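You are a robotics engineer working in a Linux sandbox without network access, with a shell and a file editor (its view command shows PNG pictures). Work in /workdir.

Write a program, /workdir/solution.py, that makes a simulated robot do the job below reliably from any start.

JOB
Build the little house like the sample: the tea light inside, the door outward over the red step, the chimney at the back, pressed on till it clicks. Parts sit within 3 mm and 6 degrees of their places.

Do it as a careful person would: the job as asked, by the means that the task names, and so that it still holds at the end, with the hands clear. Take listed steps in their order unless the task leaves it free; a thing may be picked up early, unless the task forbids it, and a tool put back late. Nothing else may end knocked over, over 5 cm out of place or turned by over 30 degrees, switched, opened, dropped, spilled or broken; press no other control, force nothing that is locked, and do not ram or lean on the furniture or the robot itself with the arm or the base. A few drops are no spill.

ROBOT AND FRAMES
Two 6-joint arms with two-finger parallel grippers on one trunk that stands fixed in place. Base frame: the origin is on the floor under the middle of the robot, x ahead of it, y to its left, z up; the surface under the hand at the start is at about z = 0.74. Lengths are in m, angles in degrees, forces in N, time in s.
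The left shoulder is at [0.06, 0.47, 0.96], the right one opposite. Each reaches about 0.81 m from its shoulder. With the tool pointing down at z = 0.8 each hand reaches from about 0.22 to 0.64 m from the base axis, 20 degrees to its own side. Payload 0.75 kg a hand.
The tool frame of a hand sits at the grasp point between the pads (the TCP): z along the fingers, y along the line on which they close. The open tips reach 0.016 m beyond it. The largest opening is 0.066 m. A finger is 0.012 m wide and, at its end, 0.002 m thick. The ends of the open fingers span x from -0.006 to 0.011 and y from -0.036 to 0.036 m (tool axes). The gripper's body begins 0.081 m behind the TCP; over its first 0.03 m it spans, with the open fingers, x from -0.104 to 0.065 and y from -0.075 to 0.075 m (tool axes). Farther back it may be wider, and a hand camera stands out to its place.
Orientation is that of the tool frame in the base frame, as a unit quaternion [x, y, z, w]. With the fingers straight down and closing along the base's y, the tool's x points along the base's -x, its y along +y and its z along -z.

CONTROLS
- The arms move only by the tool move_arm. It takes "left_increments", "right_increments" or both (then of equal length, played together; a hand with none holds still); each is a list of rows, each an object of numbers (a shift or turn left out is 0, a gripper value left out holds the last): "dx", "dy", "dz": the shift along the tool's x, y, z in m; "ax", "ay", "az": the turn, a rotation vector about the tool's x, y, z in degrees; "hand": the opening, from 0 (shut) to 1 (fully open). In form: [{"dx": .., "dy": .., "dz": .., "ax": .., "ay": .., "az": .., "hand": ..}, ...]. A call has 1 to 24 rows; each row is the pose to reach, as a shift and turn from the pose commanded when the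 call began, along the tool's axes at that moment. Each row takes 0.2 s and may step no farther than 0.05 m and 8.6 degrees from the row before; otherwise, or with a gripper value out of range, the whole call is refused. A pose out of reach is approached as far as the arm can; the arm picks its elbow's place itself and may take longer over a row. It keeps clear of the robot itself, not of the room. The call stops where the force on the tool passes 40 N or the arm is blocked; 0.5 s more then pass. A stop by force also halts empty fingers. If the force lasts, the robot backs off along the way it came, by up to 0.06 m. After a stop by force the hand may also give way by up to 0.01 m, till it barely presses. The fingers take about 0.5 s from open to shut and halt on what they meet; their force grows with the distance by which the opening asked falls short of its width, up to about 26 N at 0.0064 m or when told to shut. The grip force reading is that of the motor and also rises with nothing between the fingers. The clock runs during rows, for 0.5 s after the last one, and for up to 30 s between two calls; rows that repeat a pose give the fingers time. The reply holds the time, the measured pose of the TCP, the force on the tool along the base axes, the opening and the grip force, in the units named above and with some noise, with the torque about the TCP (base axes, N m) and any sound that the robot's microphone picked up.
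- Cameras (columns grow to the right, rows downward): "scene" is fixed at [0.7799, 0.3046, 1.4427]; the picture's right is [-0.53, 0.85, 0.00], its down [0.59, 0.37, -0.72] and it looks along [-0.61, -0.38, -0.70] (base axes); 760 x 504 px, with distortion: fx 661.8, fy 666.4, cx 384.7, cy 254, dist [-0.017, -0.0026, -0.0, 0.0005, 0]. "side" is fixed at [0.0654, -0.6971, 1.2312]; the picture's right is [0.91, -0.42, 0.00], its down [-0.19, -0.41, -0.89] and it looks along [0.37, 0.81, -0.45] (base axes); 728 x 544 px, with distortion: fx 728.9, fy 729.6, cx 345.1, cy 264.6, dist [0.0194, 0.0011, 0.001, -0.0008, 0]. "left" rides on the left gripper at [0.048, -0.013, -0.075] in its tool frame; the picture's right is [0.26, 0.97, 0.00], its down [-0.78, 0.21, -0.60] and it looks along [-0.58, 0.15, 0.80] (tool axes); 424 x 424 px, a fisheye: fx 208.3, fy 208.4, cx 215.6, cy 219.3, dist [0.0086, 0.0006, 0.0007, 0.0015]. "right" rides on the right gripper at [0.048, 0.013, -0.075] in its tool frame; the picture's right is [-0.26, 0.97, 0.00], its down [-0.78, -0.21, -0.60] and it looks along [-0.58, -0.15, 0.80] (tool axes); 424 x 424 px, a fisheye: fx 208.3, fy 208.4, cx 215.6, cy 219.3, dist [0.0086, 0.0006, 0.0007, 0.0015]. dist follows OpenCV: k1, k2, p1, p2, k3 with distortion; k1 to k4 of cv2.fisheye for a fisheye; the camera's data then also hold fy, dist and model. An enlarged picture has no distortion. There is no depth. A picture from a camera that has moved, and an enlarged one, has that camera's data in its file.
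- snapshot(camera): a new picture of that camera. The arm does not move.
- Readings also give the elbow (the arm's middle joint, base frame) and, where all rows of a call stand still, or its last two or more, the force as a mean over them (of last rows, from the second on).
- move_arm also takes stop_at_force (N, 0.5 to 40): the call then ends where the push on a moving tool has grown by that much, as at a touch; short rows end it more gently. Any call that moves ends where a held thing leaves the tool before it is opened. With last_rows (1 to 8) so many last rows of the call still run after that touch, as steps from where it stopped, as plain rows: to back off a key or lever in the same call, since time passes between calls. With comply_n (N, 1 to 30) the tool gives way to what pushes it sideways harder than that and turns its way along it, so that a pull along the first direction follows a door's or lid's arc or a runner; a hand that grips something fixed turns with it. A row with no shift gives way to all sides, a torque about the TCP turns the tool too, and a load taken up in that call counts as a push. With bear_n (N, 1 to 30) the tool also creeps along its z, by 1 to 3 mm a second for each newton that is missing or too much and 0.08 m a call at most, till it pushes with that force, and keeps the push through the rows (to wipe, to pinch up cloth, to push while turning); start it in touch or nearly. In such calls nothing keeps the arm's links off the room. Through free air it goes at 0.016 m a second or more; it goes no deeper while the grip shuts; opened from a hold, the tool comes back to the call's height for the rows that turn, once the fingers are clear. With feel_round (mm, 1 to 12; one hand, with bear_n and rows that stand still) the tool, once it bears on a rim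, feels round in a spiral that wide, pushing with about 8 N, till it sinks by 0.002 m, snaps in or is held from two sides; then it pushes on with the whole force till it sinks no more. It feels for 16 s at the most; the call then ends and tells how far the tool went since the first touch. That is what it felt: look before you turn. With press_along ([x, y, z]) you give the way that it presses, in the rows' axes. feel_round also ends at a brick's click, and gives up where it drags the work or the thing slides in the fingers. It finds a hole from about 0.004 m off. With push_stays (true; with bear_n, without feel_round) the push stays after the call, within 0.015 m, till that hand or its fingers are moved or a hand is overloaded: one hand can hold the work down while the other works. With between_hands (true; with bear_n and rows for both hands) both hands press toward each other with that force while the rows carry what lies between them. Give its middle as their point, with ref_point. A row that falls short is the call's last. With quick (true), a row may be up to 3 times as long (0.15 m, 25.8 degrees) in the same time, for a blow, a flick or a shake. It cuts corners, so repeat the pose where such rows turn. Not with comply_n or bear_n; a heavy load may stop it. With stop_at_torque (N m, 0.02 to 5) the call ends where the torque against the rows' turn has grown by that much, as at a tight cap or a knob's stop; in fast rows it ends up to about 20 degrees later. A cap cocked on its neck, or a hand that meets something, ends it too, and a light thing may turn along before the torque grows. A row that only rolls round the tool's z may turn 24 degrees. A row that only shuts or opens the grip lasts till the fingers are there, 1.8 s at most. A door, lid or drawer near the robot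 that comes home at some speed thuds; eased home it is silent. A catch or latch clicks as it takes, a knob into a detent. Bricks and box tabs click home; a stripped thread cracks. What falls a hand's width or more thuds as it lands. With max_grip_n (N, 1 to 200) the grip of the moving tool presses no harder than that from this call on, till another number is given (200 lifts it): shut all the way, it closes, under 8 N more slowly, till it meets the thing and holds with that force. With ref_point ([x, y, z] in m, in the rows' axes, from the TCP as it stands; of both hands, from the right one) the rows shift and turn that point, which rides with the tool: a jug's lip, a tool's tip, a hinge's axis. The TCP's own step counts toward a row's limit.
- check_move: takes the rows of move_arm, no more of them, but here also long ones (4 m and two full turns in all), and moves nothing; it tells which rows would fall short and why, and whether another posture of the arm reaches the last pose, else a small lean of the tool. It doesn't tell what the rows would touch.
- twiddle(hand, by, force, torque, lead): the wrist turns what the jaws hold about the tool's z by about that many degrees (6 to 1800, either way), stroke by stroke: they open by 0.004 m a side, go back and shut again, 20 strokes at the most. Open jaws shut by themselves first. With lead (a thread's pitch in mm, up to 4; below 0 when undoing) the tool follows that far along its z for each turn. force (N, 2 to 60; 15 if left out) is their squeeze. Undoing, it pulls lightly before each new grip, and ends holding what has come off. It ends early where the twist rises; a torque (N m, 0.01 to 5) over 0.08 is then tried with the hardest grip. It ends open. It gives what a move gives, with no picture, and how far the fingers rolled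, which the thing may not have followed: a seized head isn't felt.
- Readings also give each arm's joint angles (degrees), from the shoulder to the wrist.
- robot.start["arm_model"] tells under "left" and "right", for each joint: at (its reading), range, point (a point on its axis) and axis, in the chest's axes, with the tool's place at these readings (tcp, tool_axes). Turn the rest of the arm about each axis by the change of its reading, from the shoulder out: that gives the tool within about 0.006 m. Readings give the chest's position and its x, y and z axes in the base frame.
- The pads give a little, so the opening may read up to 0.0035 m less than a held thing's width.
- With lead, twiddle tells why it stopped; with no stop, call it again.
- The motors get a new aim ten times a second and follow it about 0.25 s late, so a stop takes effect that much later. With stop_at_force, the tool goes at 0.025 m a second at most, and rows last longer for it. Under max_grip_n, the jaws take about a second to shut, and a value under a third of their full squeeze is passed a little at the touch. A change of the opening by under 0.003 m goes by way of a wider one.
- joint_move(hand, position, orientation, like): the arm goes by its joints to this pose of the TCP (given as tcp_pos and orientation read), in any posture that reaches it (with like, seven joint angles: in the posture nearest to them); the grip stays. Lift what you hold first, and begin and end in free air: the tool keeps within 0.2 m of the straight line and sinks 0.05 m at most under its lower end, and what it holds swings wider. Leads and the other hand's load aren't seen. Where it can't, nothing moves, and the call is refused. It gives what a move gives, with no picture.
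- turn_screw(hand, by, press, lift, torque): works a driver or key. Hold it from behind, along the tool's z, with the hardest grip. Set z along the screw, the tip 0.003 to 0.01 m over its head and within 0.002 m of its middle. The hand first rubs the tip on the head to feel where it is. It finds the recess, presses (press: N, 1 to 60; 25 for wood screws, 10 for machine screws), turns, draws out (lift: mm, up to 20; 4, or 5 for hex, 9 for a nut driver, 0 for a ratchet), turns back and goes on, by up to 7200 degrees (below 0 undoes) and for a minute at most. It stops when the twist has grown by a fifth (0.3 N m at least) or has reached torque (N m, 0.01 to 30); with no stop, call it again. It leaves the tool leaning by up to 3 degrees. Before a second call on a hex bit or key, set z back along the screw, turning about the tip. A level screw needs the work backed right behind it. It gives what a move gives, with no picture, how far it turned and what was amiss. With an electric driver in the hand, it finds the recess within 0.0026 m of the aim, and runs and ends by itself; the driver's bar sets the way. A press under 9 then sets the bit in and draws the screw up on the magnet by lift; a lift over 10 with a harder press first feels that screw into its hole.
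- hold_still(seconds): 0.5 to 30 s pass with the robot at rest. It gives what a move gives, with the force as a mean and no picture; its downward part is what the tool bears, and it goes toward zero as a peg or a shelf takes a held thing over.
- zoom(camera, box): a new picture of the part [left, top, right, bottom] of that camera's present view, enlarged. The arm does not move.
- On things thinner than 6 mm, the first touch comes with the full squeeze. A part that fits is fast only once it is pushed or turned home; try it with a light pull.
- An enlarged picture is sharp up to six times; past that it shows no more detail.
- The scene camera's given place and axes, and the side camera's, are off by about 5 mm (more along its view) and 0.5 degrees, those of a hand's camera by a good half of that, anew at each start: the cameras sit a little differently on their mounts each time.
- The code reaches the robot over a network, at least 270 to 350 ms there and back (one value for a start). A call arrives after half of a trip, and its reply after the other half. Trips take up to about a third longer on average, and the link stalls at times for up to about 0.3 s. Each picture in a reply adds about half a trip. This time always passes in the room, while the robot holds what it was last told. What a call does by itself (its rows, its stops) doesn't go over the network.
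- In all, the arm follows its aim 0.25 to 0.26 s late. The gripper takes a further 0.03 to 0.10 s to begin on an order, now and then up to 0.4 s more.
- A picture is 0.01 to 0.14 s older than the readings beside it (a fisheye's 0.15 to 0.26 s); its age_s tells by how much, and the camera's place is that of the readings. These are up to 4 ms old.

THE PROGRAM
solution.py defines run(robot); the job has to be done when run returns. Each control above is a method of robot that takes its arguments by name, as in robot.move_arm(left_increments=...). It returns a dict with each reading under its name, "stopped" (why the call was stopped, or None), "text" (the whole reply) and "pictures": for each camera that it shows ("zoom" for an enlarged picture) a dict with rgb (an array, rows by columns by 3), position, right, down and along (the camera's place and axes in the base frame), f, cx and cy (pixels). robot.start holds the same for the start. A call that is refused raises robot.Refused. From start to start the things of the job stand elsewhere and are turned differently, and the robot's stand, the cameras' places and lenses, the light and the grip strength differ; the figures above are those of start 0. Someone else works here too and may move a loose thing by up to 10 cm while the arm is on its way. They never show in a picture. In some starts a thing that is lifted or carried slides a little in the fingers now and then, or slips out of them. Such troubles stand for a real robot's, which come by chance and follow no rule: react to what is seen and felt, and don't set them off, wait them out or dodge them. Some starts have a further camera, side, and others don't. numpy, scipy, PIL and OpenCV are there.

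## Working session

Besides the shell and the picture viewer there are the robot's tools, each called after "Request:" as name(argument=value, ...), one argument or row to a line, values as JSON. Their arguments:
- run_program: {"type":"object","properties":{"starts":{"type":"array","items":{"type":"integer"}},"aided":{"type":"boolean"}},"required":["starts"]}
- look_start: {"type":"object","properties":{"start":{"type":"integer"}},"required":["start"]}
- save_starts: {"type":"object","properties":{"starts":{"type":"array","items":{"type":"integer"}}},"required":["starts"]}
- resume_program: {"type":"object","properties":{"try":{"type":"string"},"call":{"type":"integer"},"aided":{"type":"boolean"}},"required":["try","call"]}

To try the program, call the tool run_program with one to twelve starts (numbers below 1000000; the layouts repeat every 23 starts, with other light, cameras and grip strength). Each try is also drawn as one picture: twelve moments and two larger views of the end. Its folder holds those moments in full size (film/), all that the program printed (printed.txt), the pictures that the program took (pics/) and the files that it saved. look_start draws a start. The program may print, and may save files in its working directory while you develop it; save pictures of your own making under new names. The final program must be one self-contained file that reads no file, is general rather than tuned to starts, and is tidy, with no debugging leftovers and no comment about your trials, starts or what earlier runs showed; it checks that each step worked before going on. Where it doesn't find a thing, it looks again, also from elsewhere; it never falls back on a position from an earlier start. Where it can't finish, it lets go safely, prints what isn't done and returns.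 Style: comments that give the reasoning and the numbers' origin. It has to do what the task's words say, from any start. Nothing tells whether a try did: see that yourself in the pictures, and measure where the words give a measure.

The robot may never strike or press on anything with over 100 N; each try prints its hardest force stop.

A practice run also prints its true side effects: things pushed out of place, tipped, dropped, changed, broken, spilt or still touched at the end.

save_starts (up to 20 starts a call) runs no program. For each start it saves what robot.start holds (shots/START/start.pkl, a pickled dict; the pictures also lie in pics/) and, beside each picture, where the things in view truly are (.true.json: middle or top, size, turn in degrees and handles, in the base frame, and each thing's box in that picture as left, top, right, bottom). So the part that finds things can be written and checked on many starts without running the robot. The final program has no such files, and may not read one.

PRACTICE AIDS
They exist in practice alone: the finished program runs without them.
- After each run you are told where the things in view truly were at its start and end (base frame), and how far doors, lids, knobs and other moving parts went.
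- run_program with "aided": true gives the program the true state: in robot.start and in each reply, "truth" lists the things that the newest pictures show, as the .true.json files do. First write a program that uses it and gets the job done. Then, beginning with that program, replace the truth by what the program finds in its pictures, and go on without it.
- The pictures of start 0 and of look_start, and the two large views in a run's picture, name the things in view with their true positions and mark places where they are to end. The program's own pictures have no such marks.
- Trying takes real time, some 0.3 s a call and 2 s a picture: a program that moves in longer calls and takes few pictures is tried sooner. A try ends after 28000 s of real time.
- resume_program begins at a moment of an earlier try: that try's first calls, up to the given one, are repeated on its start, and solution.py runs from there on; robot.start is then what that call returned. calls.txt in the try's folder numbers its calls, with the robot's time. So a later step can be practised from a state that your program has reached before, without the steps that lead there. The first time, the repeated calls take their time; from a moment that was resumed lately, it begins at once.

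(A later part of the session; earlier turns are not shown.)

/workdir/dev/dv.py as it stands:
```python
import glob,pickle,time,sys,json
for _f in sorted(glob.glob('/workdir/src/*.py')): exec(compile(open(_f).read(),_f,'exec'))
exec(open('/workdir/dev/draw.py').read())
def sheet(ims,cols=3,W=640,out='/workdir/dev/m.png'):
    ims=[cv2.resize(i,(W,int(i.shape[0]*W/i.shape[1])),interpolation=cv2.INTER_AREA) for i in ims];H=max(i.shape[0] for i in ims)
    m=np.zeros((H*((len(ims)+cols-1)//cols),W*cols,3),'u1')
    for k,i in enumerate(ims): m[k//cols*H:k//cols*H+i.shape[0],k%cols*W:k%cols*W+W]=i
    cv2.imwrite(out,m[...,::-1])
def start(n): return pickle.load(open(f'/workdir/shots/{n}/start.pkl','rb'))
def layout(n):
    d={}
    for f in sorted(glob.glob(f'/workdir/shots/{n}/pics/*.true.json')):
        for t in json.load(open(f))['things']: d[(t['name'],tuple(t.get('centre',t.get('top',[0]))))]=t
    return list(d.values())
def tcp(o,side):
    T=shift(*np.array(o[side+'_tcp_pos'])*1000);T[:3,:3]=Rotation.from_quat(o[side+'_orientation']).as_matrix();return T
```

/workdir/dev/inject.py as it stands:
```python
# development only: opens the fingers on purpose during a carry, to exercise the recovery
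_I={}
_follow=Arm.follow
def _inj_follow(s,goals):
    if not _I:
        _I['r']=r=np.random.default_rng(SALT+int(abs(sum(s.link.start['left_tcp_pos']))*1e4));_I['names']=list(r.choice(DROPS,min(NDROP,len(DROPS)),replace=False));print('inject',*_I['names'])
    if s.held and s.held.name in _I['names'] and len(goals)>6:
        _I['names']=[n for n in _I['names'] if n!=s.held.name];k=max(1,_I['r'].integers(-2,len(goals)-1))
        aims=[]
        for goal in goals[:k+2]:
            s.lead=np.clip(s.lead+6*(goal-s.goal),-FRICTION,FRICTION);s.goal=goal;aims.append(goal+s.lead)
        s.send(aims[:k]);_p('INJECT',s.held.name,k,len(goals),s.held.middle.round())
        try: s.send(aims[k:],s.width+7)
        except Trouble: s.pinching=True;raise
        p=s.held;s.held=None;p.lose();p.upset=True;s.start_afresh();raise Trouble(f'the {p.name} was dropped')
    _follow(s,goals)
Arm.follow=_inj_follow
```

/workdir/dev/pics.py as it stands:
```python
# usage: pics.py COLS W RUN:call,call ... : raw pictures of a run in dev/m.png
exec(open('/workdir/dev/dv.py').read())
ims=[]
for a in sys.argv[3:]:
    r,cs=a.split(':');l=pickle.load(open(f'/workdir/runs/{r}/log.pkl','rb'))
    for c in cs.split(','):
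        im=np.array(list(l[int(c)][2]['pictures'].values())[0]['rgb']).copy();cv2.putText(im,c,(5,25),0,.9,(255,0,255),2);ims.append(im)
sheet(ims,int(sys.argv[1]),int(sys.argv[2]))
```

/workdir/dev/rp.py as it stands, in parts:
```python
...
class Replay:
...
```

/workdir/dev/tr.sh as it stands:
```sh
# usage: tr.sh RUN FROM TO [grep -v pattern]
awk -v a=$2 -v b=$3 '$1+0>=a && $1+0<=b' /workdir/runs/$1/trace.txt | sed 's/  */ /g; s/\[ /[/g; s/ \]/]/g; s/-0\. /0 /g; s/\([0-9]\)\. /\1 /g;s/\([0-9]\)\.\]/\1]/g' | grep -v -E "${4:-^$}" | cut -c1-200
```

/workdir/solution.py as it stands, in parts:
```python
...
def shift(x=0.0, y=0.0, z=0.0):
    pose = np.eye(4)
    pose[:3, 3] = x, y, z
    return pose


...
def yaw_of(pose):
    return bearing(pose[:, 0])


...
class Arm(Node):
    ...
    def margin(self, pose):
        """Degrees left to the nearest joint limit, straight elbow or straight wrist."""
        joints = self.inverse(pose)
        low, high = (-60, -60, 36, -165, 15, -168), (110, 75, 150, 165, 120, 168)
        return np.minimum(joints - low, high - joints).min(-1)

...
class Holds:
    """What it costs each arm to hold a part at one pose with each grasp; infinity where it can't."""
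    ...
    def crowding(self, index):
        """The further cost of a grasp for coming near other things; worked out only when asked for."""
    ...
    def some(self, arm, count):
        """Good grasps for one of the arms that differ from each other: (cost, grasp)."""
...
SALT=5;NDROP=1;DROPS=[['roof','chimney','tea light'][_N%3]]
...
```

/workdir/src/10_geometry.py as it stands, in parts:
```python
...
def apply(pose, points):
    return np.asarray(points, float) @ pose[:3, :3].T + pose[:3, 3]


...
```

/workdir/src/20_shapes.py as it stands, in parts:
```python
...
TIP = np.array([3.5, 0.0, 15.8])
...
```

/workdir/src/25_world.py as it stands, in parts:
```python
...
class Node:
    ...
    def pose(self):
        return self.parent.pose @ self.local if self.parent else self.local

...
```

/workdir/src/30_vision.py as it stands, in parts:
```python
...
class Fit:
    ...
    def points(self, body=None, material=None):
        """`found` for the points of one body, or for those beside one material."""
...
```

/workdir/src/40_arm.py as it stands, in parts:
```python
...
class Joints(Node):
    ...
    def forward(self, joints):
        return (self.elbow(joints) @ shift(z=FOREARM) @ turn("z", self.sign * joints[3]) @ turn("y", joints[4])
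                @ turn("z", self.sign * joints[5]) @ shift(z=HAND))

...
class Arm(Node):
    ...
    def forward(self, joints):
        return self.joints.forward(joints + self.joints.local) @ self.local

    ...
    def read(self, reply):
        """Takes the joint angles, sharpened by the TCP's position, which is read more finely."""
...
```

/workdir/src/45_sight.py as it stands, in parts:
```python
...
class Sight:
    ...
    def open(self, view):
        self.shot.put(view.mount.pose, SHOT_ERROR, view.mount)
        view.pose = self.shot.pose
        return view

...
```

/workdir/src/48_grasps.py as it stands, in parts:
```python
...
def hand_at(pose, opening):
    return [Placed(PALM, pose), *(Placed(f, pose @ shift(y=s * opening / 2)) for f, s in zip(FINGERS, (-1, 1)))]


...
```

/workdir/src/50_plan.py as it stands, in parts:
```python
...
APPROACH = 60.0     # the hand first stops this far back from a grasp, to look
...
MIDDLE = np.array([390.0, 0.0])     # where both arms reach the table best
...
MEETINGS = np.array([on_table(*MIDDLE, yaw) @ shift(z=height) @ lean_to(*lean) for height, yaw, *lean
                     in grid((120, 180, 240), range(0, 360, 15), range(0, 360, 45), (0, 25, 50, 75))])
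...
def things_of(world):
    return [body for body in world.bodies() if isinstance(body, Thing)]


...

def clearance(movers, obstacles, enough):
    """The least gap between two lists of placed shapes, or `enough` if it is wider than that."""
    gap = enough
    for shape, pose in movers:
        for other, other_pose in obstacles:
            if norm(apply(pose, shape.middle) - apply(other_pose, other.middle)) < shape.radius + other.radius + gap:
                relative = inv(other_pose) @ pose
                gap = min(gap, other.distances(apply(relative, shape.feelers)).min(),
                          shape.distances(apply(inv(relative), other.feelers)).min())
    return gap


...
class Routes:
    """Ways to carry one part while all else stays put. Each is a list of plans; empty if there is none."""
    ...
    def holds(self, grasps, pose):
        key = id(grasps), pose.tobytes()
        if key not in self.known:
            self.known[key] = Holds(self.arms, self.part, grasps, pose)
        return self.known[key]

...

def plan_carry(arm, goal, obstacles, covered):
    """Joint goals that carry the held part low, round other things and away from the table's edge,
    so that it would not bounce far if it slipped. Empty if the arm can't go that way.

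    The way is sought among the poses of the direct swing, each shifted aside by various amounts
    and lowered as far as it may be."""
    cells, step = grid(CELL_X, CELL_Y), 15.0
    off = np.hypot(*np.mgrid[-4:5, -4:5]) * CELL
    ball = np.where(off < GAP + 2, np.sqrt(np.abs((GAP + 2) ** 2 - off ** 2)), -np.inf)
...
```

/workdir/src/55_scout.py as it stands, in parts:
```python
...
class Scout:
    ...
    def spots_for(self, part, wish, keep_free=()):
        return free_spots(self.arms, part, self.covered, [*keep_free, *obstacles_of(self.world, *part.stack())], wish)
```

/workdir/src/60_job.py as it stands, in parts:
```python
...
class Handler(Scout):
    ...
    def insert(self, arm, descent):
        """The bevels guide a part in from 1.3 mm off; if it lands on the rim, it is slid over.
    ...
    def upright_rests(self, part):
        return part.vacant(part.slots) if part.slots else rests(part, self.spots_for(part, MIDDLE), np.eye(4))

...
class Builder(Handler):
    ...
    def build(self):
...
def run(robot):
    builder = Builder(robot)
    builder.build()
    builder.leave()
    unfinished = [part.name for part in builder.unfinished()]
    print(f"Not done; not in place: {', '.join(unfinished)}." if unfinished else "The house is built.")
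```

View /workdir/dev/m.png

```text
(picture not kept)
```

```bash
cd /workdir && sed -n 95,171p src/20_shapes.py; cat src/48_grasps.py
```

```text
        a, b = self.normals.transpose(1, 0, 2)
        outer = np.minimum(*self.distances(self.points + [0.3 * a - 0.1 * b, 0.3 * b - 0.1 * a])) > 0.05
        keep = random.permutation(np.flatnonzero(outer & ((a * b).sum(1) < 0.5)))[:count]
        return self.points[keep], self.tangents[keep], self.normals[keep]


def joined(*pieces, mark=None):
    """One shape from several (shape, pose) pairs."""
    return Shape([solid.moved(pose) for shape, pose in pieces for solid in shape.solids], 3.0, mark)


PLATE_TOP = 26.0    # top of the base's white plate over the table
TAB = 8.0           # depth of the tabs, the slots and the tea light's recess
HOLDER_TOP = 16.0
SLOT_PITCH = 38.0   # from one of the holder's slots to the next
RIDGE_TOP = 64.0    # over the roof's eaves
PEG = 11.0          # the height of the chimney's peg


def wall_shape(outline, tab_width, windows, door=()):
    """Plywood, 6 mm thick, with pale faces and burnt edges. The origin is over the bevelled tab."""
    tab = [(*p, z) for z, bevel in ((0, 0), (1.2 - TAB, 0), (-TAB, 2))
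           for p in oblong(0, 0, tab_width - bevel, 6 - bevel)]
    return Shape([prism(outline, 1, -3, 3, BURNT, WOOD), Solid(tab, WOOD), *door,
                  *[prism(window, 1, -3.02, 3.02, UNKNOWN) for window in windows]], mark=RED if door else None)


GABLE_OUTLINE = [(-38, 0), (38, 0), (38, 60), (0, 98), (-38, 60)]
SIDE_WALL = wall_shape(oblong(0, 29.5, 57, 59), 32, [oblong(x, 30.5, 17, 23) for x in (-13.5, 13.5)])
WINDOW_GABLE = wall_shape(GABLE_OUTLINE, 44, [circle(0, 70, 7, 8), oblong(0, 33, 22, 24)])
DOOR_GABLE = wall_shape(GABLE_OUTLINE, 44, [circle(0, 70, 7, 8), oblong(-22, 36, 13, 20), oblong(22, 36, 13, 20)],
                        [prism(circle(0, 33, 11, 16) + [(-11, 1), (11, 1)], 1, -3.6, -2.9, RED)])
DOOR_POINTS = grid((-6, -2, 2, 6), [-3.6], range(8, 40, 4))
BASE = Shape([prism(oblong(0, 0, 129.6, 103.6), 2, 0.4, PLATE_TOP - TAB - 0.4, DARK),
              prism(oblong(0, 0, 122, 96), 2, PLATE_TOP - TAB, PLATE_TOP, WOOD, WHITE),
              prism(oblong(0, -43, 30, 8), 2, PLATE_TOP, PLATE_TOP + 3, RED),
              *[prism(cut, 2, PLATE_TOP, PLATE_TOP + 0.02, HOLE)
                for cut in (circle(0, 0, 19.2, 48), oblong(0, 32, 44.7, 6.6), oblong(0, -32, 44.7, 6.6),
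                            oblong(35, 0, 6.6, 32.7), oblong(-35, 0, 6.6, 32.7))]], mark=RED)
HOLDER = Shape([prism(oblong(0, 0, 150, 90), 2, 0, HOLDER_TOP, WOOD),
                *[prism(oblong(x, 0, 6.6, width), 2, HOLDER_TOP, HOLDER_TOP + 0.02, HOLE)
                  for x, width in ((57, 32.7), (19, 44.7), (-19, 32.7), (-57, 44.7))]])
ROOF = Shape([*[prism([(0, 45.8), (0, 54.8), (s * 50, 4.6), (s * 45.8, 0)], 1, -45.7, 45.7, RED) for s in (-1, 1)],
              prism(oblong(0, RIDGE_TOP - 7.8, 13, 15.6), 1, -45.72, 45.72, WHITE),
              lathe([(RIDGE_TOP, 2.9), (RIDGE_TOP + 9.3, 2.9), (RIDGE_TOP + 11.3, 1.7)], WOOD, 28, 16)], mark=WOOD)
CHIMNEY = Shape([lathe([(0, 8), (19, 8)], DARK), lathe([(19, 9.5), (24, 9.5)], DARK)], 1.0)
TEA_LIGHT = Shape([lathe([(0, 17.8), (2, 18.4), (16.2, 18.3)], WHITE, sides=48),
                   lathe([(16.2, 2.65), (22.6, 4.65), (30.3, 2.55), (35.7, 0.3)], AMBER, sides=16)], 1.0, AMBER)

# Where the parts stand in the holder, and where they belong: on the base, the chimney on the roof.
SIDE_SLOTS = [shift(x, 0, HOLDER_TOP) @ turn("z", 90) for x in (57, -19)]
GABLE_SLOTS = [shift(x, 0, HOLDER_TOP) @ turn("z", 90) for x in (19, -57)]
LIGHT_SEAT = shift(z=PLATE_TOP - TAB)
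SIDE_SEATS = [shift(x, 0, PLATE_TOP) @ turn("z", 90) for x in (35, -35)]
DOOR_SEAT, WINDOW_SEAT = shift(0, -32, PLATE_TOP), shift(0, 32, PLATE_TOP)
ROOF_SEAT = shift(z=78)
CHIMNEY_SEAT = shift(0, 28, RIDGE_TOP)

HOUSE = joined((BASE, np.eye(4)), *[(SIDE_WALL, seat) for seat in SIDE_SEATS], (DOOR_GABLE, DOOR_SEAT),
               (WINDOW_GABLE, WINDOW_SEAT), (ROOF, ROOF_SEAT), (CHIMNEY, ROOF_SEAT @ CHIMNEY_SEAT), mark=WOOD)

# The robot's own parts, in the tool's frame. Only the fingers' ends are exact; the rest are
# envelopes that hide things in pictures and must keep clear of them.
TIP = np.array([3.5, 0.0, 15.8])
FINGERS = [Shape([Solid([(x, s * y, TIP[2]) for x in (-1.4, 8.5) for y in (-0.1, 1.5)]
                        + [(x, s * y, TIP[2] - 50) for x in (-18.7, 18.8) for y in (4.5, 22.3)], DARK),
                  Solid([(x, s * y, TIP[2] - 48) for x in (-19, 20) for y in (4, 22.5)]
                        + [(x, s * y, TIP[2] - back) for x in (-26, 31) for y in (4.5, 27.5) for back in (60, 90)],
                        UNKNOWN)]) for s in (-1, 1)]
PALM = Shape([prism(oblong(0, 0, 44, 152), 2, -112, -70, UNKNOWN),      # the fingers' rail
              prism(oblong(45, 0, 42, 56), 2, -96, -62, UNKNOWN),       # the camera
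              prism(oblong(-67, 0, 98, 50), 2, -150, -84, UNKNOWN),     # the mount on the other side
              prism(oblong(0, 0, 70, 70), 2, -235, -112, UNKNOWN)], 6.0)
LIMB = Shape([prism(oblong(0, 0, 60, 70), 2, -30, 330, UNKNOWN)], 20.0)
TRUNK = Shape([prism(oblong(-45, 0, 450, 1300), 2, 765, 833, UNKNOWN)], 20.0)     # in the room's frame


# ----------------------------------------------------------------------------------------------
# Grasps.
# ----------------------------------------------------------------------------------------------

# The pose is the tool's, in the thing's frame.
Grasp = namedtuple("Grasp", "pose cost width opening force")
LIGHT_GRIP = 12.0   # N; ample for parts of a few dozen grams, if the pads have a good hold of them
ROUND = range(0, 360, 30)


def hand_at(pose, opening):
    return [Placed(PALM, pose), *(Placed(f, pose @ shift(y=s * opening / 2)) for f, s in zip(FINGERS, (-1, 1)))]


class Grasps(list):
    """Grasps to choose from, with arrays to sift them all at once."""

    def __init__(self, *lists):
        super().__init__(sum(lists, []))
        self.poses, self.costs = np.array([g.pose for g in self]), np.array([g.cost for g in self])
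        self.openings = np.array([g.opening for g in self])

    def heights(self, pose):
        """How high the fingers are over the table, with the thing at this pose."""
        rise = (pose @ self.poses)[:, 2]
        return np.min([(rise[:, :3] @ shape.corners.T).min(1) + side * rise[:, 1] * self.openings / 2
                       for shape, side in zip(FINGERS, (-1, 1))], axis=0) + rise[:, 3] - TABLE_Z

    def possible(self, pose):
        """Which of them keep the hand off the table and the robot's trunk."""
        palms = (np.c_[PALM.corners, np.ones(len(PALM.corners))] @ (pose @ self.poses).transpose(0, 2, 1))[..., :3]
        return (np.minimum(palms[..., 2] - TABLE_Z, TRUNK.distances(palms)).min(1) > 4) & (self.heights(pose) > 0.3)


def from_above(tips, headings, width, opening, best_lean, force=LIGHT_GRIP):
    """Grasps of an upright thing, with the fingertips at one of these (x, y, z, cost). The hand may
    lean over to its camera's side: that adds reach, and the camera then sees a held part's end."""
    return [Grasp(turn("z", heading) @ shift(*tip) @ turn("y", -lean) @ DOWN @ shift(*-TIP),
                  ((lean - best_lean) / 30) ** 2 + cost, width, opening, force)
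            for *tip, cost in tips for heading in headings for lean in range(0, max(best_lean + 31, 36), 5)]


def from_all_round(frame, spots, width):
    """Grasps of a fallen part that close along a frame's y on one of these (x, z, cost). Where the
    table is in the way, the fingertips may stop short of the spot and hold with their corners."""
    ends = [(turn("y", angle) @ turn("z", spin) @ shift(*depth * UP - TIP), cost)
            for angle in range(0, 360, 10) for spin in (0, 180)
            for depth, cost in ((5, 0), (2, 0.2), (0, 0.5), (-2, 0.9))]
    return [Grasp(frame @ shift(x, 0, z) @ end, 1 + cost + more, width, min(width + 14, OPENING), FULL_GRIP)
            for x, z, cost in spots for end, more in ends]


# The fingers flare, so between the gables in the holder they take only a side wall's top.
SIDE_GRASPS = Grasps(from_above([(0, 0, 45, 0), (-7, 0, 47, 0.15), (-13, 0, 49, 0.3)], (0, 180), 6, 14, 15))
GABLE_GRASPS = Grasps(from_above([(0, 0, 74, 0)], (0, 180), 6, 20, 15))
ROOF_GRASPS = Grasps(from_above([(x, 0, RIDGE_TOP - 11.5, abs(x) / 20) for x in (0, -10, 10)], (90, 270), 13, 26, 5))
LIGHT_GRASPS = Grasps(from_above([(0, 0, 8.8, 0), (0, 0, 10, 0.4), (0, 0, 11.5, 0.9)], ROUND, 37, 52, 0))
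CHIMNEY_GRASPS = Grasps(from_above([(0, 0, 11, 0)], ROUND, 17, 32, -10, FULL_GRIP))
# The base is pinched through two opposite slots, with a fingertip in the middle of each.
BASE_GRASPS = Grasps(from_above([(0, 0, PLATE_TOP - 4.5, 0)], (0, 180), 57.4, 61, 0, FULL_GRIP),
                     from_above([(0, 0, PLATE_TOP - 4.5, 0)], (90, 270), 63.4, OPENING, -5, FULL_GRIP))

# A fallen wall is taken by its faces or its edges. Of a gable only the tab is narrow enough.
FACES, EDGES = np.eye(4), turn("z", 90)
SIDE_RESCUES = Grasps(from_all_round(FACES, [(x, z, 0.2) for x in (-18, 0, 18) for z in (10, 30, 49)], 6),
                      from_all_round(EDGES, [(0, z, abs(z - 33) / 40) for z in (8, 20, 33, 43, 52)], 57),
                      from_all_round(shift(z=29.5) @ turn("x", 90), [(x, 0, 0.8) for x in (-24, 24)], 59),
                      from_all_round(EDGES, [(0, -7.7, 1)], 32))
GABLE_RESCUES = Grasps(from_all_round(FACES, [(x, z, 0.2) for x in (-27, 27) for z in (11, 35, 56)]
                                      + [(0, 5, 0.2), (0, 82, 0.2)], 6),
                       from_all_round(EDGES, [(0, -7.7, 1)], 44))
ROOF_RESCUES = Grasps(from_all_round(EDGES, [(x, RIDGE_TOP - 5, abs(x) / 80) for x in (-38, -19, 0, 19, 38)], 13),
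                      *[from_all_round(turn("z", heading) @ shift(z=50.3) @ turn("x", 45),
                                       [(x, z, 0.6) for x in (-36, 0, 36) for z in (-35, -57)], 6.3)
                        for heading in (90, 270)])
LIGHT_RESCUES = Grasps(*[from_all_round(turn("z", heading), [(0, 10, 0)], 37) for heading in ROUND[:6]])
CHIMNEY_RESCUES = Grasps(*[from_all_round(turn("z", heading), [(0, 12, 0)], 17) for heading in ROUND[:6]])
```

```bash
cd /workdir && sh dev/tr.sh 026_start100 254 280 | cut -c1-150 | tail -32; sed -n 266,272p runs/026_start100/calls.txt | cut -c1-150; cat dev/rp.py; python3 dev/pics.py 3 520 026_start100:256,265,266,271,272,273
```

```text
 254 559 see scene* sample 0.91/531 | holder+ 0.98/231 | base+ 0.81/553 | roof 0.74/222 | chimney 0.48/12 
 254 559 ADVANCE window gable
 254 559 PICK left window gable G(lean 35 hd -180 tip [0 0 74] w6)
 254 559 TAKE left window gable G(lean 35 hd -180 tip [0 0 74] w6)
 256 564 see left* sample+ 0.91/930 [0.5 -0.2 -0.5 -0.1 0 0.2] 
 257 564 see left holder+ 0.97/524 [-0.3 0.1 0.1 0 0 0] 
 259 572 glide [-0.9 -0.3 0.3] push 0 w 20.2 z 106.4
 260 572 see left holder+ 0.99/526 [-0.7 -0.4 0.2 0 0.1 -0] 
 261 576 glide [0.7 -0.5 0.7] push 0 w 20.2 z 99.9
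 262 581 glide [0.4 1 -0.5] push 0 w 20.2 z 90.1
 264 589 glide [-0.2 0.3 -0.7] push 0 w 5.3 z 36.4
 265 589 see left window gable 0.92/156 [-1.1 0.3 -1.1 0.4 -0.1 -0.1] 
 266 589 see scene window gable 0.91/167 [0.4 -0.4 1.4 -0.1 0.2 0.1] 
 267 589 see side window gable 0.98/168 [0.3 -0.6 1.1 -0.1 -0.1 -0.1] 
 267 589 DELIVER left P(base [453 -37 766])
 267 589 PUT left P(base [453 -37 766])
 270 601 see left* sample+ 0.69/443 [-0.3 0.1 1.1 -0.2 -0.2 0.3] 
 271 601 see left base+ 0.67/551 [0 -0.4 0 0.1 0 0.1] | window gable 0.93/151 [-0.2 -0.1 -0.6 -0.2 -0.2 0.1] 
 272 601 see scene base+ 0.74/745 [0.7 0.5 0.4 0 0 0.2] | window gable 0.95/192 [0.4 -0.2 1.4 0.2 -0.4 0] 
 273 601 see side base+ 0.69/572 [0.6 -0.6 0.1 0 0.1 0] | window gable 0.96/201 [-0.3 0 0.1 0.1 0.3 -0] 
 275 610 glide [-1.5 1 -4.9] push 0 w 5.3 z 41.0
 276 613 glide [0.3 -1.8 -0] push 0 w 5.3 z 41.0
 277 617 glide [0.1 -1.5 4] push 0 w 5.3 z 41.0
 278 620 glide [-2.5 0.6 -4.1] push 0 w 5.3 z 41.0
 279 620 see left base+ 0.64/414 [0.3 0.4 0.5 0.1 0 -0.2] | window gable 0.87/149 [-0.9 0.5 -0.4 0.5 0.7 -0.3] 
 280 620 see scene base+ 0.76/658 [0 0.2 0.2 0 0 0] | window gable 0.88/163 [1.1 0.1 0.3 0.1 -0.6 0.1] 
266 590.3 s zoom
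267 591.0 s zoom
268 597.1 s move_arm
269 601.0 s move_arm
270 601.4 s snapshot
271 602.4 s zoom
272 603.2 s zoom
# replays a run's log through its own solution.py up to a call; gives the builder as `b`
import pickle,os,sys,numpy as np,cv2
class Stop(BaseException): pass
class Replay:
    Refused=ZeroDivisionError
    def __init__(s,log,upto): s.l=log;s.i=0;s.upto=upto;s.start=log[0][2]
    def __getattr__(s,n):
        def f(**k):
            if s.i>=s.upto: raise Stop
            s.i+=1;assert s.l[s.i][0]==n,(s.i,n,s.l[s.i][0]);return s.l[s.i][2]
        return f
def replay(run,upto,cur=False):
    import glob
    src=''.join(open(f).read() for f in sorted(glob.glob('/workdir/src/*.py'))) if cur else open(f'/workdir/runs/{run}/solution.py').read()
    g={};exec(compile(src[:src.index('\ndef run(robot)')],run,'exec'),g)
    log=pickle.load(open(f'/workdir/runs/{run}/log.pkl','rb'));b=g['Builder'](Replay(log,upto))
    try: b.build()
    except Stop: pass
    return b,g,log
```

View /workdir/dev/m.png

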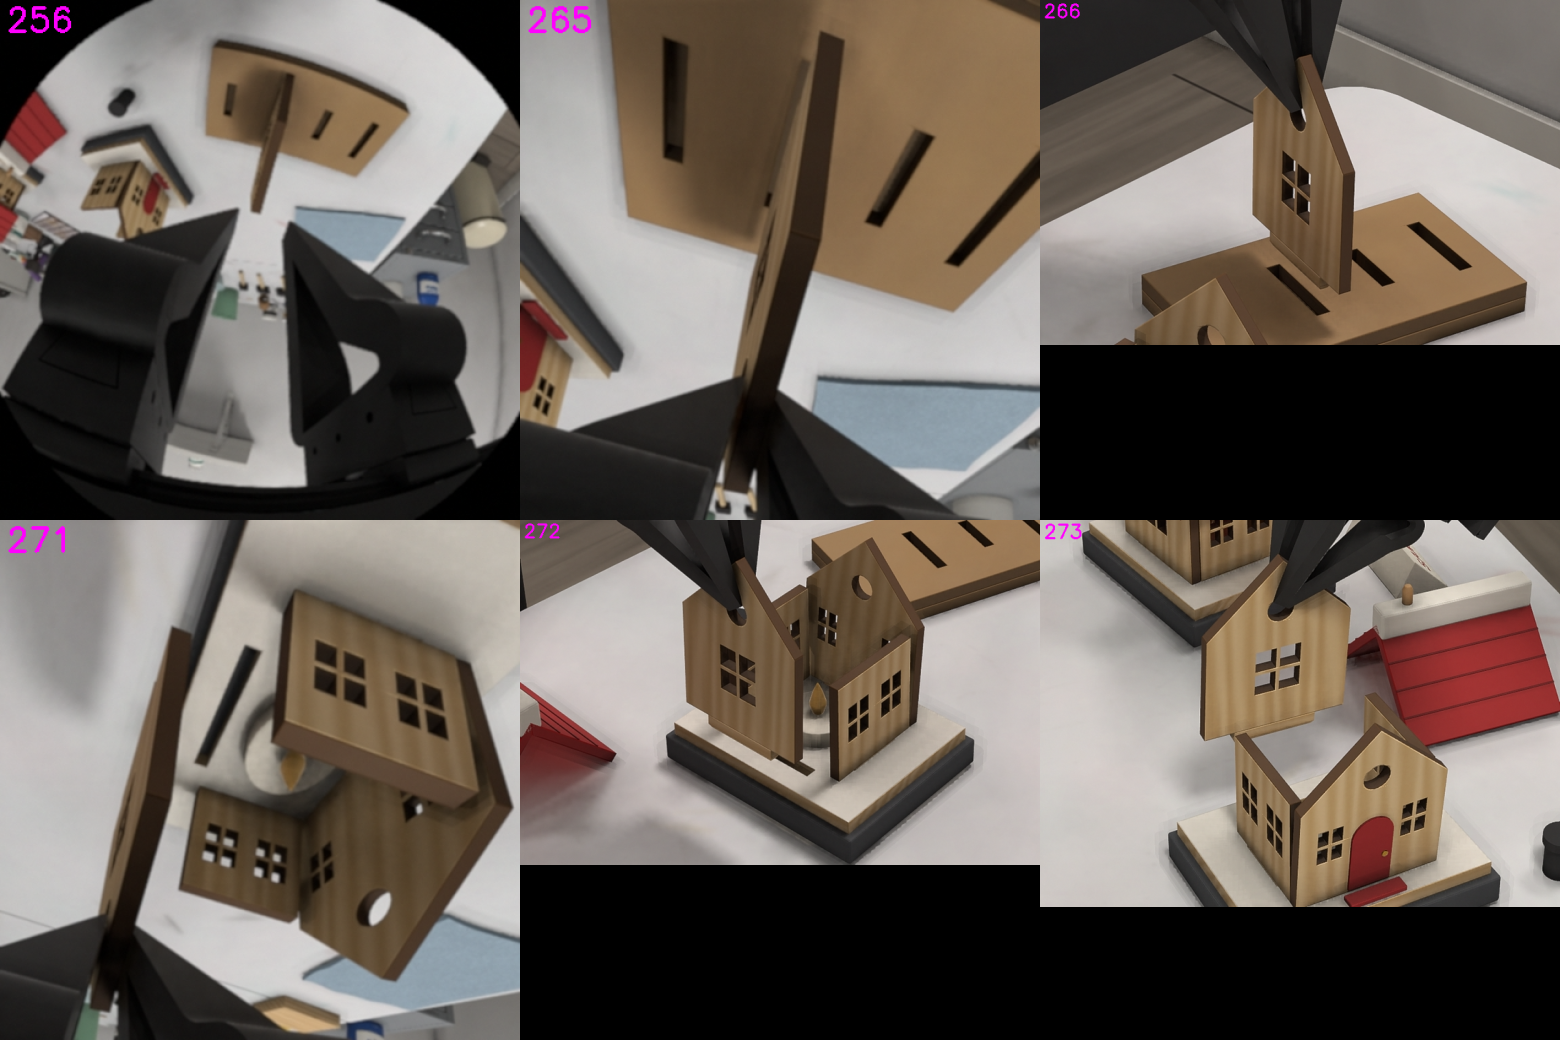

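```bash
cd /workdir && cat > dev/t100.py <<'EOF'
import sys;sys.path.insert(0,'/workdir/dev')
from rp import *
import rp
np.set_printoptions(precision=1,suppress=True,linewidth=200)
src=''.join(open(f).read() for f in sorted(__import__('glob').glob('/workdir/old/src_v6/*.py')))
g={};exec(compile(src[:src.index('\ndef run(robot)')],'x','exec'),g)
log=pickle.load(open('/workdir/runs/026_start100/log.pkl','rb'));R=Replay(log,273)
pc=g['plan_carry']
def plan_carry(arm,goal,obst,cov):
    w=pc(arm,goal,obst,cov)
    if R.i>210:
        print('CARRY at',R.i,len(w))
        d=[g['Placed'](b.door.shape,b.door.pose)]
        for q in w:
            p=arm.forward(q);sh=g['arm_at'](arm,p,arm.width)
            c=[round(g['clearance']([s],d,99)) for s in sh]
            if min(c)<45: print((p@arm.held.local)[:3,3],c)
    return w
g['plan_carry']=plan_carry
F=g['Fit'];fi=F.__init__
def init(s,view,bodies,*a,**k):
    fi(s,view,bodies,*a,**k)
    if R.i>210 and b.door in bodies: print(R.i,'door',round(g['share'](s.points(b.door)),2),len(s.points(b.door)),g['to_six'](g['inv'](g['DOOR_SEAT'])@b.door.local))
F.__init__=init
b=g['Builder'](R)
try: b.build()
except Stop: pass
EOF
time python3 dev/t100.py
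```

```text
CARRY at 214 72
[379.8 187.1 795.2] [43, 99, 76, 99, 99]
[382.4 185.4 796.5] [42, 99, 72, 99, 99]
[377.3 183.4 797.7] [41, 98, 72, 99, 99]
[372.1 181.4 798.9] [43, 96, 72, 99, 99]
[374.1 179.1 800. ] [42, 91, 69, 99, 97]
[376.  176.7 801.1] [41, 90, 66, 99, 93]
[377.7 174.1 802.1] [39, 85, 65, 99, 88]
[379.2 171.4 803. ] [38, 82, 62, 99, 83]
[380.6 168.4 803.8] [40, 78, 60, 99, 79]
[381.8 165.4 804.6] [41, 74, 58, 99, 74]
[382.9 162.1 805.3] [41, 71, 56, 99, 69]
[383.8 158.7 805.9] [42, 67, 54, 99, 64]
[384.6 155.  806.4] [44, 64, 51, 99, 60]
[386.5 138.9 807.3] [46, 48, 43, 99, 40]
[386.7 134.5 807.3] [46, 46, 40, 99, 35]
[386.8 129.7 807. ] [48, 42, 39, 99, 29]
[386.9 125.  806.7] [51, 39, 36, 99, 26]
[386.8 119.9 803.8] [52, 36, 33, 99, 22]
[386.8 114.8 800.9] [52, 32, 29, 99, 18]
[379.1 109.3 800.5] [54, 34, 32, 99, 19]
[371.4 103.9 800.1] [61, 34, 34, 99, 21]
[371.2  98.1 799.5] [64, 31, 31, 99, 19]
[371.   92.3 798.8] [66, 28, 30, 99, 17]
[363.1  86.2 798.1] [74, 31, 35, 99, 21]
[355.4  80.  797.3] [82, 35, 41, 99, 25]
[355.   81.  796.3] [83, 34, 38, 99, 23]
[354.8  82.  795.4] [85, 35, 37, 99, 21]
[354.4  82.8 794.3] [86, 38, 38, 99, 19]
[354.2  83.4 793.2] [87, 40, 40, 99, 17]
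[346.4  76.3 792.7] [93, 42, 42, 99, 22]
[338.6  69.2 792.2] [98, 45, 45, 99, 26]
[338.3  61.8 796.4] [99, 48, 50, 99, 26]
[338.1  54.4 800.7] [99, 51, 52, 99, 26]
[337.8  46.7 800.4] [99, 51, 55, 99, 25]
[337.7  39.  800.1] [99, 54, 58, 99, 26]
[337.4  31.1 798.2] [99, 55, 59, 99, 26]
[337.3  23.2 796.5] [99, 56, 62, 99, 27]
[337.1  15.  792.8] [99, 55, 63, 99, 28]
[337.    6.9 789.2] [99, 56, 65, 99, 29]
[344.3  -9.  790.8] [99, 59, 67, 99, 34]
[351.7 -24.8 792.6] [99, 62, 62, 99, 42]
218 door 0.94 139 [ 0.1  0.2  0.3 -0.   0.2  0.1]
219 door 0.91 144 [0.1 0.2 0.4 0.  0.2 0.1]
220 door 0.94 116 [0.1 0.2 0.3 0.  0.2 0.1]
221 door 0.99 180 [ 0.1  0.2  0.4 -0.   0.2  0.1]
Trouble: something is in the way of the left hand.
230 door 0.73 71 [ 0.1  0.2  0.4 -0.   0.2  0.1]
CARRY at 232 0
235 door 0.81 79 [ 0.1  0.2  0.4 -0.   0.2  0.1]
254 door 0.77 72 [0.1 0.2 0.3 0.  0.2 0.1]
256 door 0.83 57 [0.1 0.2 0.3 0.  0.2 0.1]
CARRY at 267 39
[386.6  83.7 781.7] [94, 51, 47, 99, 38]
[392.8  73.8 781.8] [90, 42, 39, 99, 30]
[383.5  64.2 781.9] [96, 41, 43, 99, 24]
[388.6  69.9 782. ] [92, 41, 41, 99, 29]
[393.2  75.7 782.1] [89, 44, 42, 99, 34]
[397.2  66.9 782.1] [89, 37, 35, 99, 27]
[400.7  73.2 782.1] [89, 41, 41, 99, 33]
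[388.6  64.8 782.1] [95, 38, 40, 99, 27]
[375.9  56.7 786.7] [99, 48, 48, 99, 22]
[362.8  48.8 795.5] [99, 60, 59, 99, 18]
[355.9  37.5 795.5] [99, 65, 64, 99, 14]
[349.1  26.3 795.5] [99, 73, 72, 99, 20]
[349.5  15.1 790. ] [99, 69, 69, 99, 20]
[349.9   3.9 784.5] [99, 65, 65, 99, 20]
[350.2  -3.1 787. ] [99, 66, 66, 99, 21]
[349.9  -9.9 784.9] [99, 64, 64, 99, 25]
[349.2 -16.3 784.6] [99, 64, 64, 99, 29]
[348.1 -22.5 784.3] [99, 65, 65, 99, 34]
[346.4 -28.3 783.3] [99, 65, 65, 99, 39]
270 door 0.47 132 [0.1 0.2 0.3 0.  0.2 0.1]
271 door 0.31 145 [0.1 0.2 0.3 0.  0.2 0.1]
272 door 0.36 114 [0.1 0.2 0.3 0.  0.2 0.1]
273 door 0.38 176 [0.1 0.1 0.3 0.  0.2 0.1]
real	0m47.194s
user	1m12.165s
sys	0m1.183s
```

```bash
cd /workdir && sed -n 60,116p src/25_world.py; cat > dev/t94.py <<'EOF'
import sys;sys.path.insert(0,'/workdir/dev')
from rp import *
np.set_printoptions(precision=1,suppress=True,linewidth=200)
src=open('/workdir/runs/026_start94/solution.py').read()
base=''.join(open(f).read() for f in sorted(__import__('glob').glob('/workdir/old/src_v6/*.py')))
g={};exec(compile(base[:base.index('\ndef run(robot)')]+"\n_p=print;SALT=5;NDROP=1;DROPS=['chimney']\n"+open('/workdir/dev/inject.py').read(),'x','exec'),g)
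log=pickle.load(open('/workdir/runs/026_start94/log.pkl','rb'));R=Replay(log,289)
b=g['Builder'](R)
try: b.build()
except Stop: pass
globals().update({k:v for k,v in g.items() if k not in('R',)})
d=b.door;print(d.pose[:3,3],yaw_of(d.pose),d.seats[0].pose[:3,3],yaw_of(d.seats[0].pose))
for gr in d.grasps,d.rescues:
  for nm,p in(('start',d.pose),('seat',d.seats[0].pose)):
    H=Holds(b.arms,d,gr,p)
    print(nm,np.isfinite(H.costs).sum(1),[len(H.some(a,25)) for a in b.arms])
    if gr is d.grasps: print(b.arms[1].margin(shift(z=20)@p@gr.poses),np.array([H.crowding(i) for i in range(len(gr))]))
EOF
time python3 dev/t94.py; sh dev/tr.sh 026_start94 0 170 'glide|see |try ' | cut -c1-150 | tail -40
```

```text
        doubt[self.block, self.block] += root @ root.T

    def put(self, pose, spread, parent=None, pivot=None):
        self.parent, self.local = parent, inv(parent.pose) @ pose if parent else pose
        self.loosen(spread, pivot, keep=0.0)


class Body(Node):
    """A node with a shape. It counts in pictures and as an obstacle while its place is known."""

    def __init__(self, world, name, shape, parent=None):
        super().__init__(world, parent)
        self.name, self.shape, self.own_shape = name, shape, shape
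        self.found = parent is not None
        self.upset = False      # it has fallen, and may lie in any position

    @property
    def known(self):
        return self.found and getattr(self.parent, "known", True)

    @property
    def middle(self):
        return apply(self.pose, self.shape.middle)

    @property
    def corners(self):
        return apply(self.pose, self.shape.corners)

    def stack(self):
        """The body with all that stands on it."""
        return [self] + [body for node in self.world.nodes if node.parent is self for body in node.stack()]

    def family(self):
        """The whole stack that the body belongs to."""
        return self.parent.family() if isinstance(self.parent, Body) else self.stack()

    def tie_to(self, camera):
        """A body that was placed on the table by a camera's picture errs with that camera."""
        rates, ray = camera.rates(self.pose), apply(inv(self.pose), camera.pose[:3, 3])
        rates[:3] -= np.outer(ray / ray[2], rates[2])
        rates[3:5] = 0
        mix = np.eye(len(self.world.doubt))
        mix[self.block] += rates
        self.world.doubt = mix @ self.world.doubt @ mix.T

    def lose(self):
        """Until it is found again, the body and what stands on it are sought as one shape."""
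        self.put(self.pose, EXACT)
        self.found = False
        if self.stack()[1:]:
            pieces = [(body.own_shape, inv(self.pose) @ body.pose) for body in self.stack()]
            self.shape = joined(*pieces, mark=self.own_shape.mark or BURNT)

    def regain(self):
        self.found, self.shape = True, self.own_shape


inject chimney
INJECT chimney 2 14 [427. -63. 781.]
Trouble: the chimney was dropped.
Trouble: something is in the way of the right hand.
[489.2  83.8 756. ] -17.731664590178156 [ 541.  -187.9  766. ] -3.352173763415656
start [11  0] [5, 0]
[-24. -24. -24. -24. -24. -24. -24. -24. -24. -24. -24. -24. -24. -24. -24. -24. -24. -24. -24. -24.] [0. 0. 0. 0. 0. 0. 0. 0. 0. 0. 0. 0. 0. 0. 0. 0. 0. 0. 0. 0.]
seat [ 0 12] [0, 5]
[ 13.9  21.9  28.8  34.9  37.8  32.   26.9  22.7  19.8  18.5  16.6   7.4  -5.4 -24.  -24.  -24.  -24.  -24.  -24.  -24. ] [0. 0. 0. 0. 0. 0. 0. 0. 0. 0. 0. 0. 0. 0. 0. 0. 0. 0. 0. 0.]
start [487  11] [20, 0]
seat [  0 586] [0, 13]
 0 0 SURVEY
 7 22 FIND sample,base,holder,roof,tea light,chimney
 40 68 FIND_DOOR
 41 68 cal ('l', array([0.34, -0.15, -0.07, 0.31, 0.36, -0.56])) ('r', array([1.52, 0.1 , 0.01, -4.86, 0.75, 2.07]))
 42 68 PICK right tea light G(lean 10 hd 30 tip [0 0 10] w37)
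 42 68 TAKE right tea light G(lean 10 hd 30 tip [0 0 10] w37)
 57 105 DELIVER right P(base [570 -125 758])
 57 105 PUT right P(base [570 -125 758])
 73 145 RELEASE right base
 79 153 => tea light [0.5 0.5 0.4 0.2 0.2 -0.1]
 80 153 INSPECT chimney chimney
 82 153 PICK right roof G(lean 5 hd 90 tip [0 0 52] w13)
 82 153 TAKE right roof G(lean 5 hd 90 tip [0 0 52] w13)
 100 200 DELIVER right P( [435 -240 740])
 100 200 PUT right P( [435 -240 740])
 112 222 RELEASE right 
 118 230 => roof [-176.6 -13 -77.3 0.1 -0.1 -96.7]
 119 230 PICK right chimney G(lean 0 hd 60 tip [0 0 11] w17)
 119 230 TAKE right chimney G(lean 0 hd 60 tip [0 0 11] w17)
 136 272 DELIVER right P( [375 -155 740])
 136 272 PUT right P( [375 -155 740])
 137 276 INJECT chimney 2 14 [427 -63 781]
 138 277 TROUBLE the chimney was dropped
 138 277 RECOVER
 144 292 FIND chimney
 145 298 HUNT chimney
 147 298 HUNT_AT chimney [440 -80 750] 
 162 326 likely [437 -75 749] tilt 87 8s [148, 149, 153, 157, 162]
 162 326 => chimney [437.3 -75 749.5] tilt 86 yaw -160 TRUE [439 -72 749] tilt 86 yaw 27.0
 162 326 => chimney [437.3 -75 749.5] tilt 86 yaw -160 TRUE [439 -72 749] tilt 86 yaw 27.0
 162 326 SLIDE_BASE [548.4 -156.6 -3.5]
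 162 326 TAKE right base G(lean 10 hd 0 tip [0 0 22] w57)
real	1m0.022s
user	1m26.248s
sys	0m2.458s
```

```bash
cd /workdir && cat >> dev/t94.py <<'EOF'
pickle.dump(dict(poses={t.name+str(i):t.pose for i,t in enumerate(things_of(b.world))}),open('/tmp/p94.pkl','wb'))
r=Routes(b.arms,d,b.upright_rests(d));L,Rr=b.arms
gives=r.holds(d.rescues,d.pose).some(L,25);takes=[t for gr in(d.grasps,d.rescues) for t in r.holds(gr,d.seats[0].pose).some(Rr,15)]
def ds(gr): return str(apply(gr.pose,TIP).round())+str(gr.pose[:3,2].round(1))+str(gr.pose[:3,0].round(1))
for c,x in gives: print('give',round(c,1),ds(x))
for c,x in takes: print('take',round(c,1),ds(x))
meetings = MEETINGS @ shift(*-d.shape.middle)
for i,(c,give) in enumerate(gives):
  for j,(c2,take) in enumerate(takes):
    pair=(L,give),(Rr,take)
    giving, taking = ([hand_at(grasp.pose @ shift(z=-back), grasp.opening) for back in (0, 40)] for _, grasp in pair)
    cl=min(clearance(*hands, 20) for hands in product(giving, taking))
    if cl>3:
        margin = np.min([arm.margin(meetings @ grasp.pose @ shift(z=-back)) for arm, grasp in pair for back in (0, APPROACH)], axis=0)
        print(i,j,round(cl),margin.max().round())
print([ (p.pose[:3,3]) for p in r.handy], b.spots_for(d,MIDDLE))
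EOF
python3 dev/t94.py | tail -n +11
```

```text
seat [  0 586] [0, 13]
give 1.4 [-27.   0.  30.][ 0.  0. -1.][-1.  0. -0.]
give 1.3 [28.  0. 51.][ 0.2  0.  -1. ][-1.   0.  -0.2]
give 1.3 [ 1.  0. 77.][ 0.2  0.  -1. ][-1.   0.  -0.2]
give 2.1 [-26.   0.   6.][ 0.2  0.  -1. ][-1.   0.  -0.2]
give 1.7 [29.  0. 30.][ 0.3  0.  -0.9][-0.9  0.  -0.3]
give 1.3 [-25.   0.  51.][ 0.3  0.  -0.9][-0.9  0.  -0.3]
give 1.7 [-24.   0.   7.][ 0.5  0.  -0.9][-0.9  0.  -0.5]
give 1.4 [-27.   0.  30.][ 0.  0. -1.][1. 0. 0.]
give 1.4 [-26.   0.  51.][ 0.2  0.  -1. ][1.  0.  0.2]
give 1.4 [ 1.  0. 77.][ 0.2  0.  -1. ][1.  0.  0.2]
give 1.5 [28.  0. 30.][ 0.2  0.  -1. ][1.  0.  0.2]
give 1.7 [-25.   0.   6.][ 0.3  0.  -0.9][0.9 0.  0.3]
give 1.4 [ 2.  0. 78.][ 0.5  0.  -0.9][0.9 0.  0.5]
give 1.5 [30.  0. 31.][ 0.6  0.  -0.8][-0.8  0.  -0.6]
give 1.5 [-24.   0.  52.][ 0.6  0.  -0.8][-0.8  0.  -0.6]
give 1.7 [ 4.  0. 79.][ 0.8  0.  -0.6][0.6 0.  0.8]
give 2.1 [-23.   0.   8.][ 0.8  0.  -0.6][-0.6  0.  -0.8]
give 1.9 [27.  0. 56.][ 0.2  0.  -1. ][1.  0.  0.2]
give 2.5 [31.  0. 32.][ 0.9  0.  -0.5][-0.5  0.  -0.9]
give 3.8 [0. 0. 5.][ 0.9  0.  -0.5][-0.5  0.  -0.9]
take 0.1 [ 0.  0. 74.][ 0.3  0.  -1. ][-1.   0.  -0.3]
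take 0.3 [ 0.  0. 74.][ 0.  0. -1.][-1.  0. -0.]
take 0.4 [ 0.  0. 74.][ 0.5  0.  -0.9][-0.9  0.  -0.5]
take 0.4 [ 0.  0. 74.][-0.  0. -1.][ 1. -0. -0.]
take 1.3 [ 0.  0. 74.][ 0.7  0.  -0.7][-0.7  0.  -0.7]
take 1.2 [ 0.  0. 77.][ 0.  0. -1.][-1.  0. -0.]
take 1.3 [ 2.  0. 77.][ 0.3  0.  -0.9][-0.9  0.  -0.3]
take 1.4 [ 0.  0. 77.][ 0.  0. -1.][1. 0. 0.]
take 1.4 [ 3.  0. 78.][ 0.6  0.  -0.8][-0.8  0.  -0.6]
take 1.4 [ 2.  0. 77.][ 0.3  0.  -0.9][0.9 0.  0.3]
take 1.4 [ 3.  0. 78.][ 0.6  0.  -0.8][0.8 0.  0.6]
take 2.9 [27.  0. 56.][ 0.5  0.  -0.9][-0.9  0.  -0.5]
take 3.0 [27.  0. 35.][ 0.5  0.  -0.9][0.9 0.  0.5]
take 3.3 [27.  0. 35.][ 0.6  0.  -0.8][-0.8  0.  -0.6]
take 3.0 [27.  0. 56.][ 0.6  0.  -0.8][0.8 0.  0.6]
take 3.3 [27.  0. 58.][ 0.2  0.  -1. ][-1.   0.  -0.2]
take 2.2 [ 4.  0. 80.][ 0.9  0.  -0.5][-0.5  0.  -0.9]
take 4.7 [ 5.  0. 81.][ 1.   0.  -0.2][-0.2  0.  -1. ]
[] [array([395., 165.]), array([ 585., -280.]), array([555., -35.]), array([ 645., -300.]), array([ 395., -500.]), array([615., -15.]), array([ 645., -360.]), array([ 690., -260.])]
```

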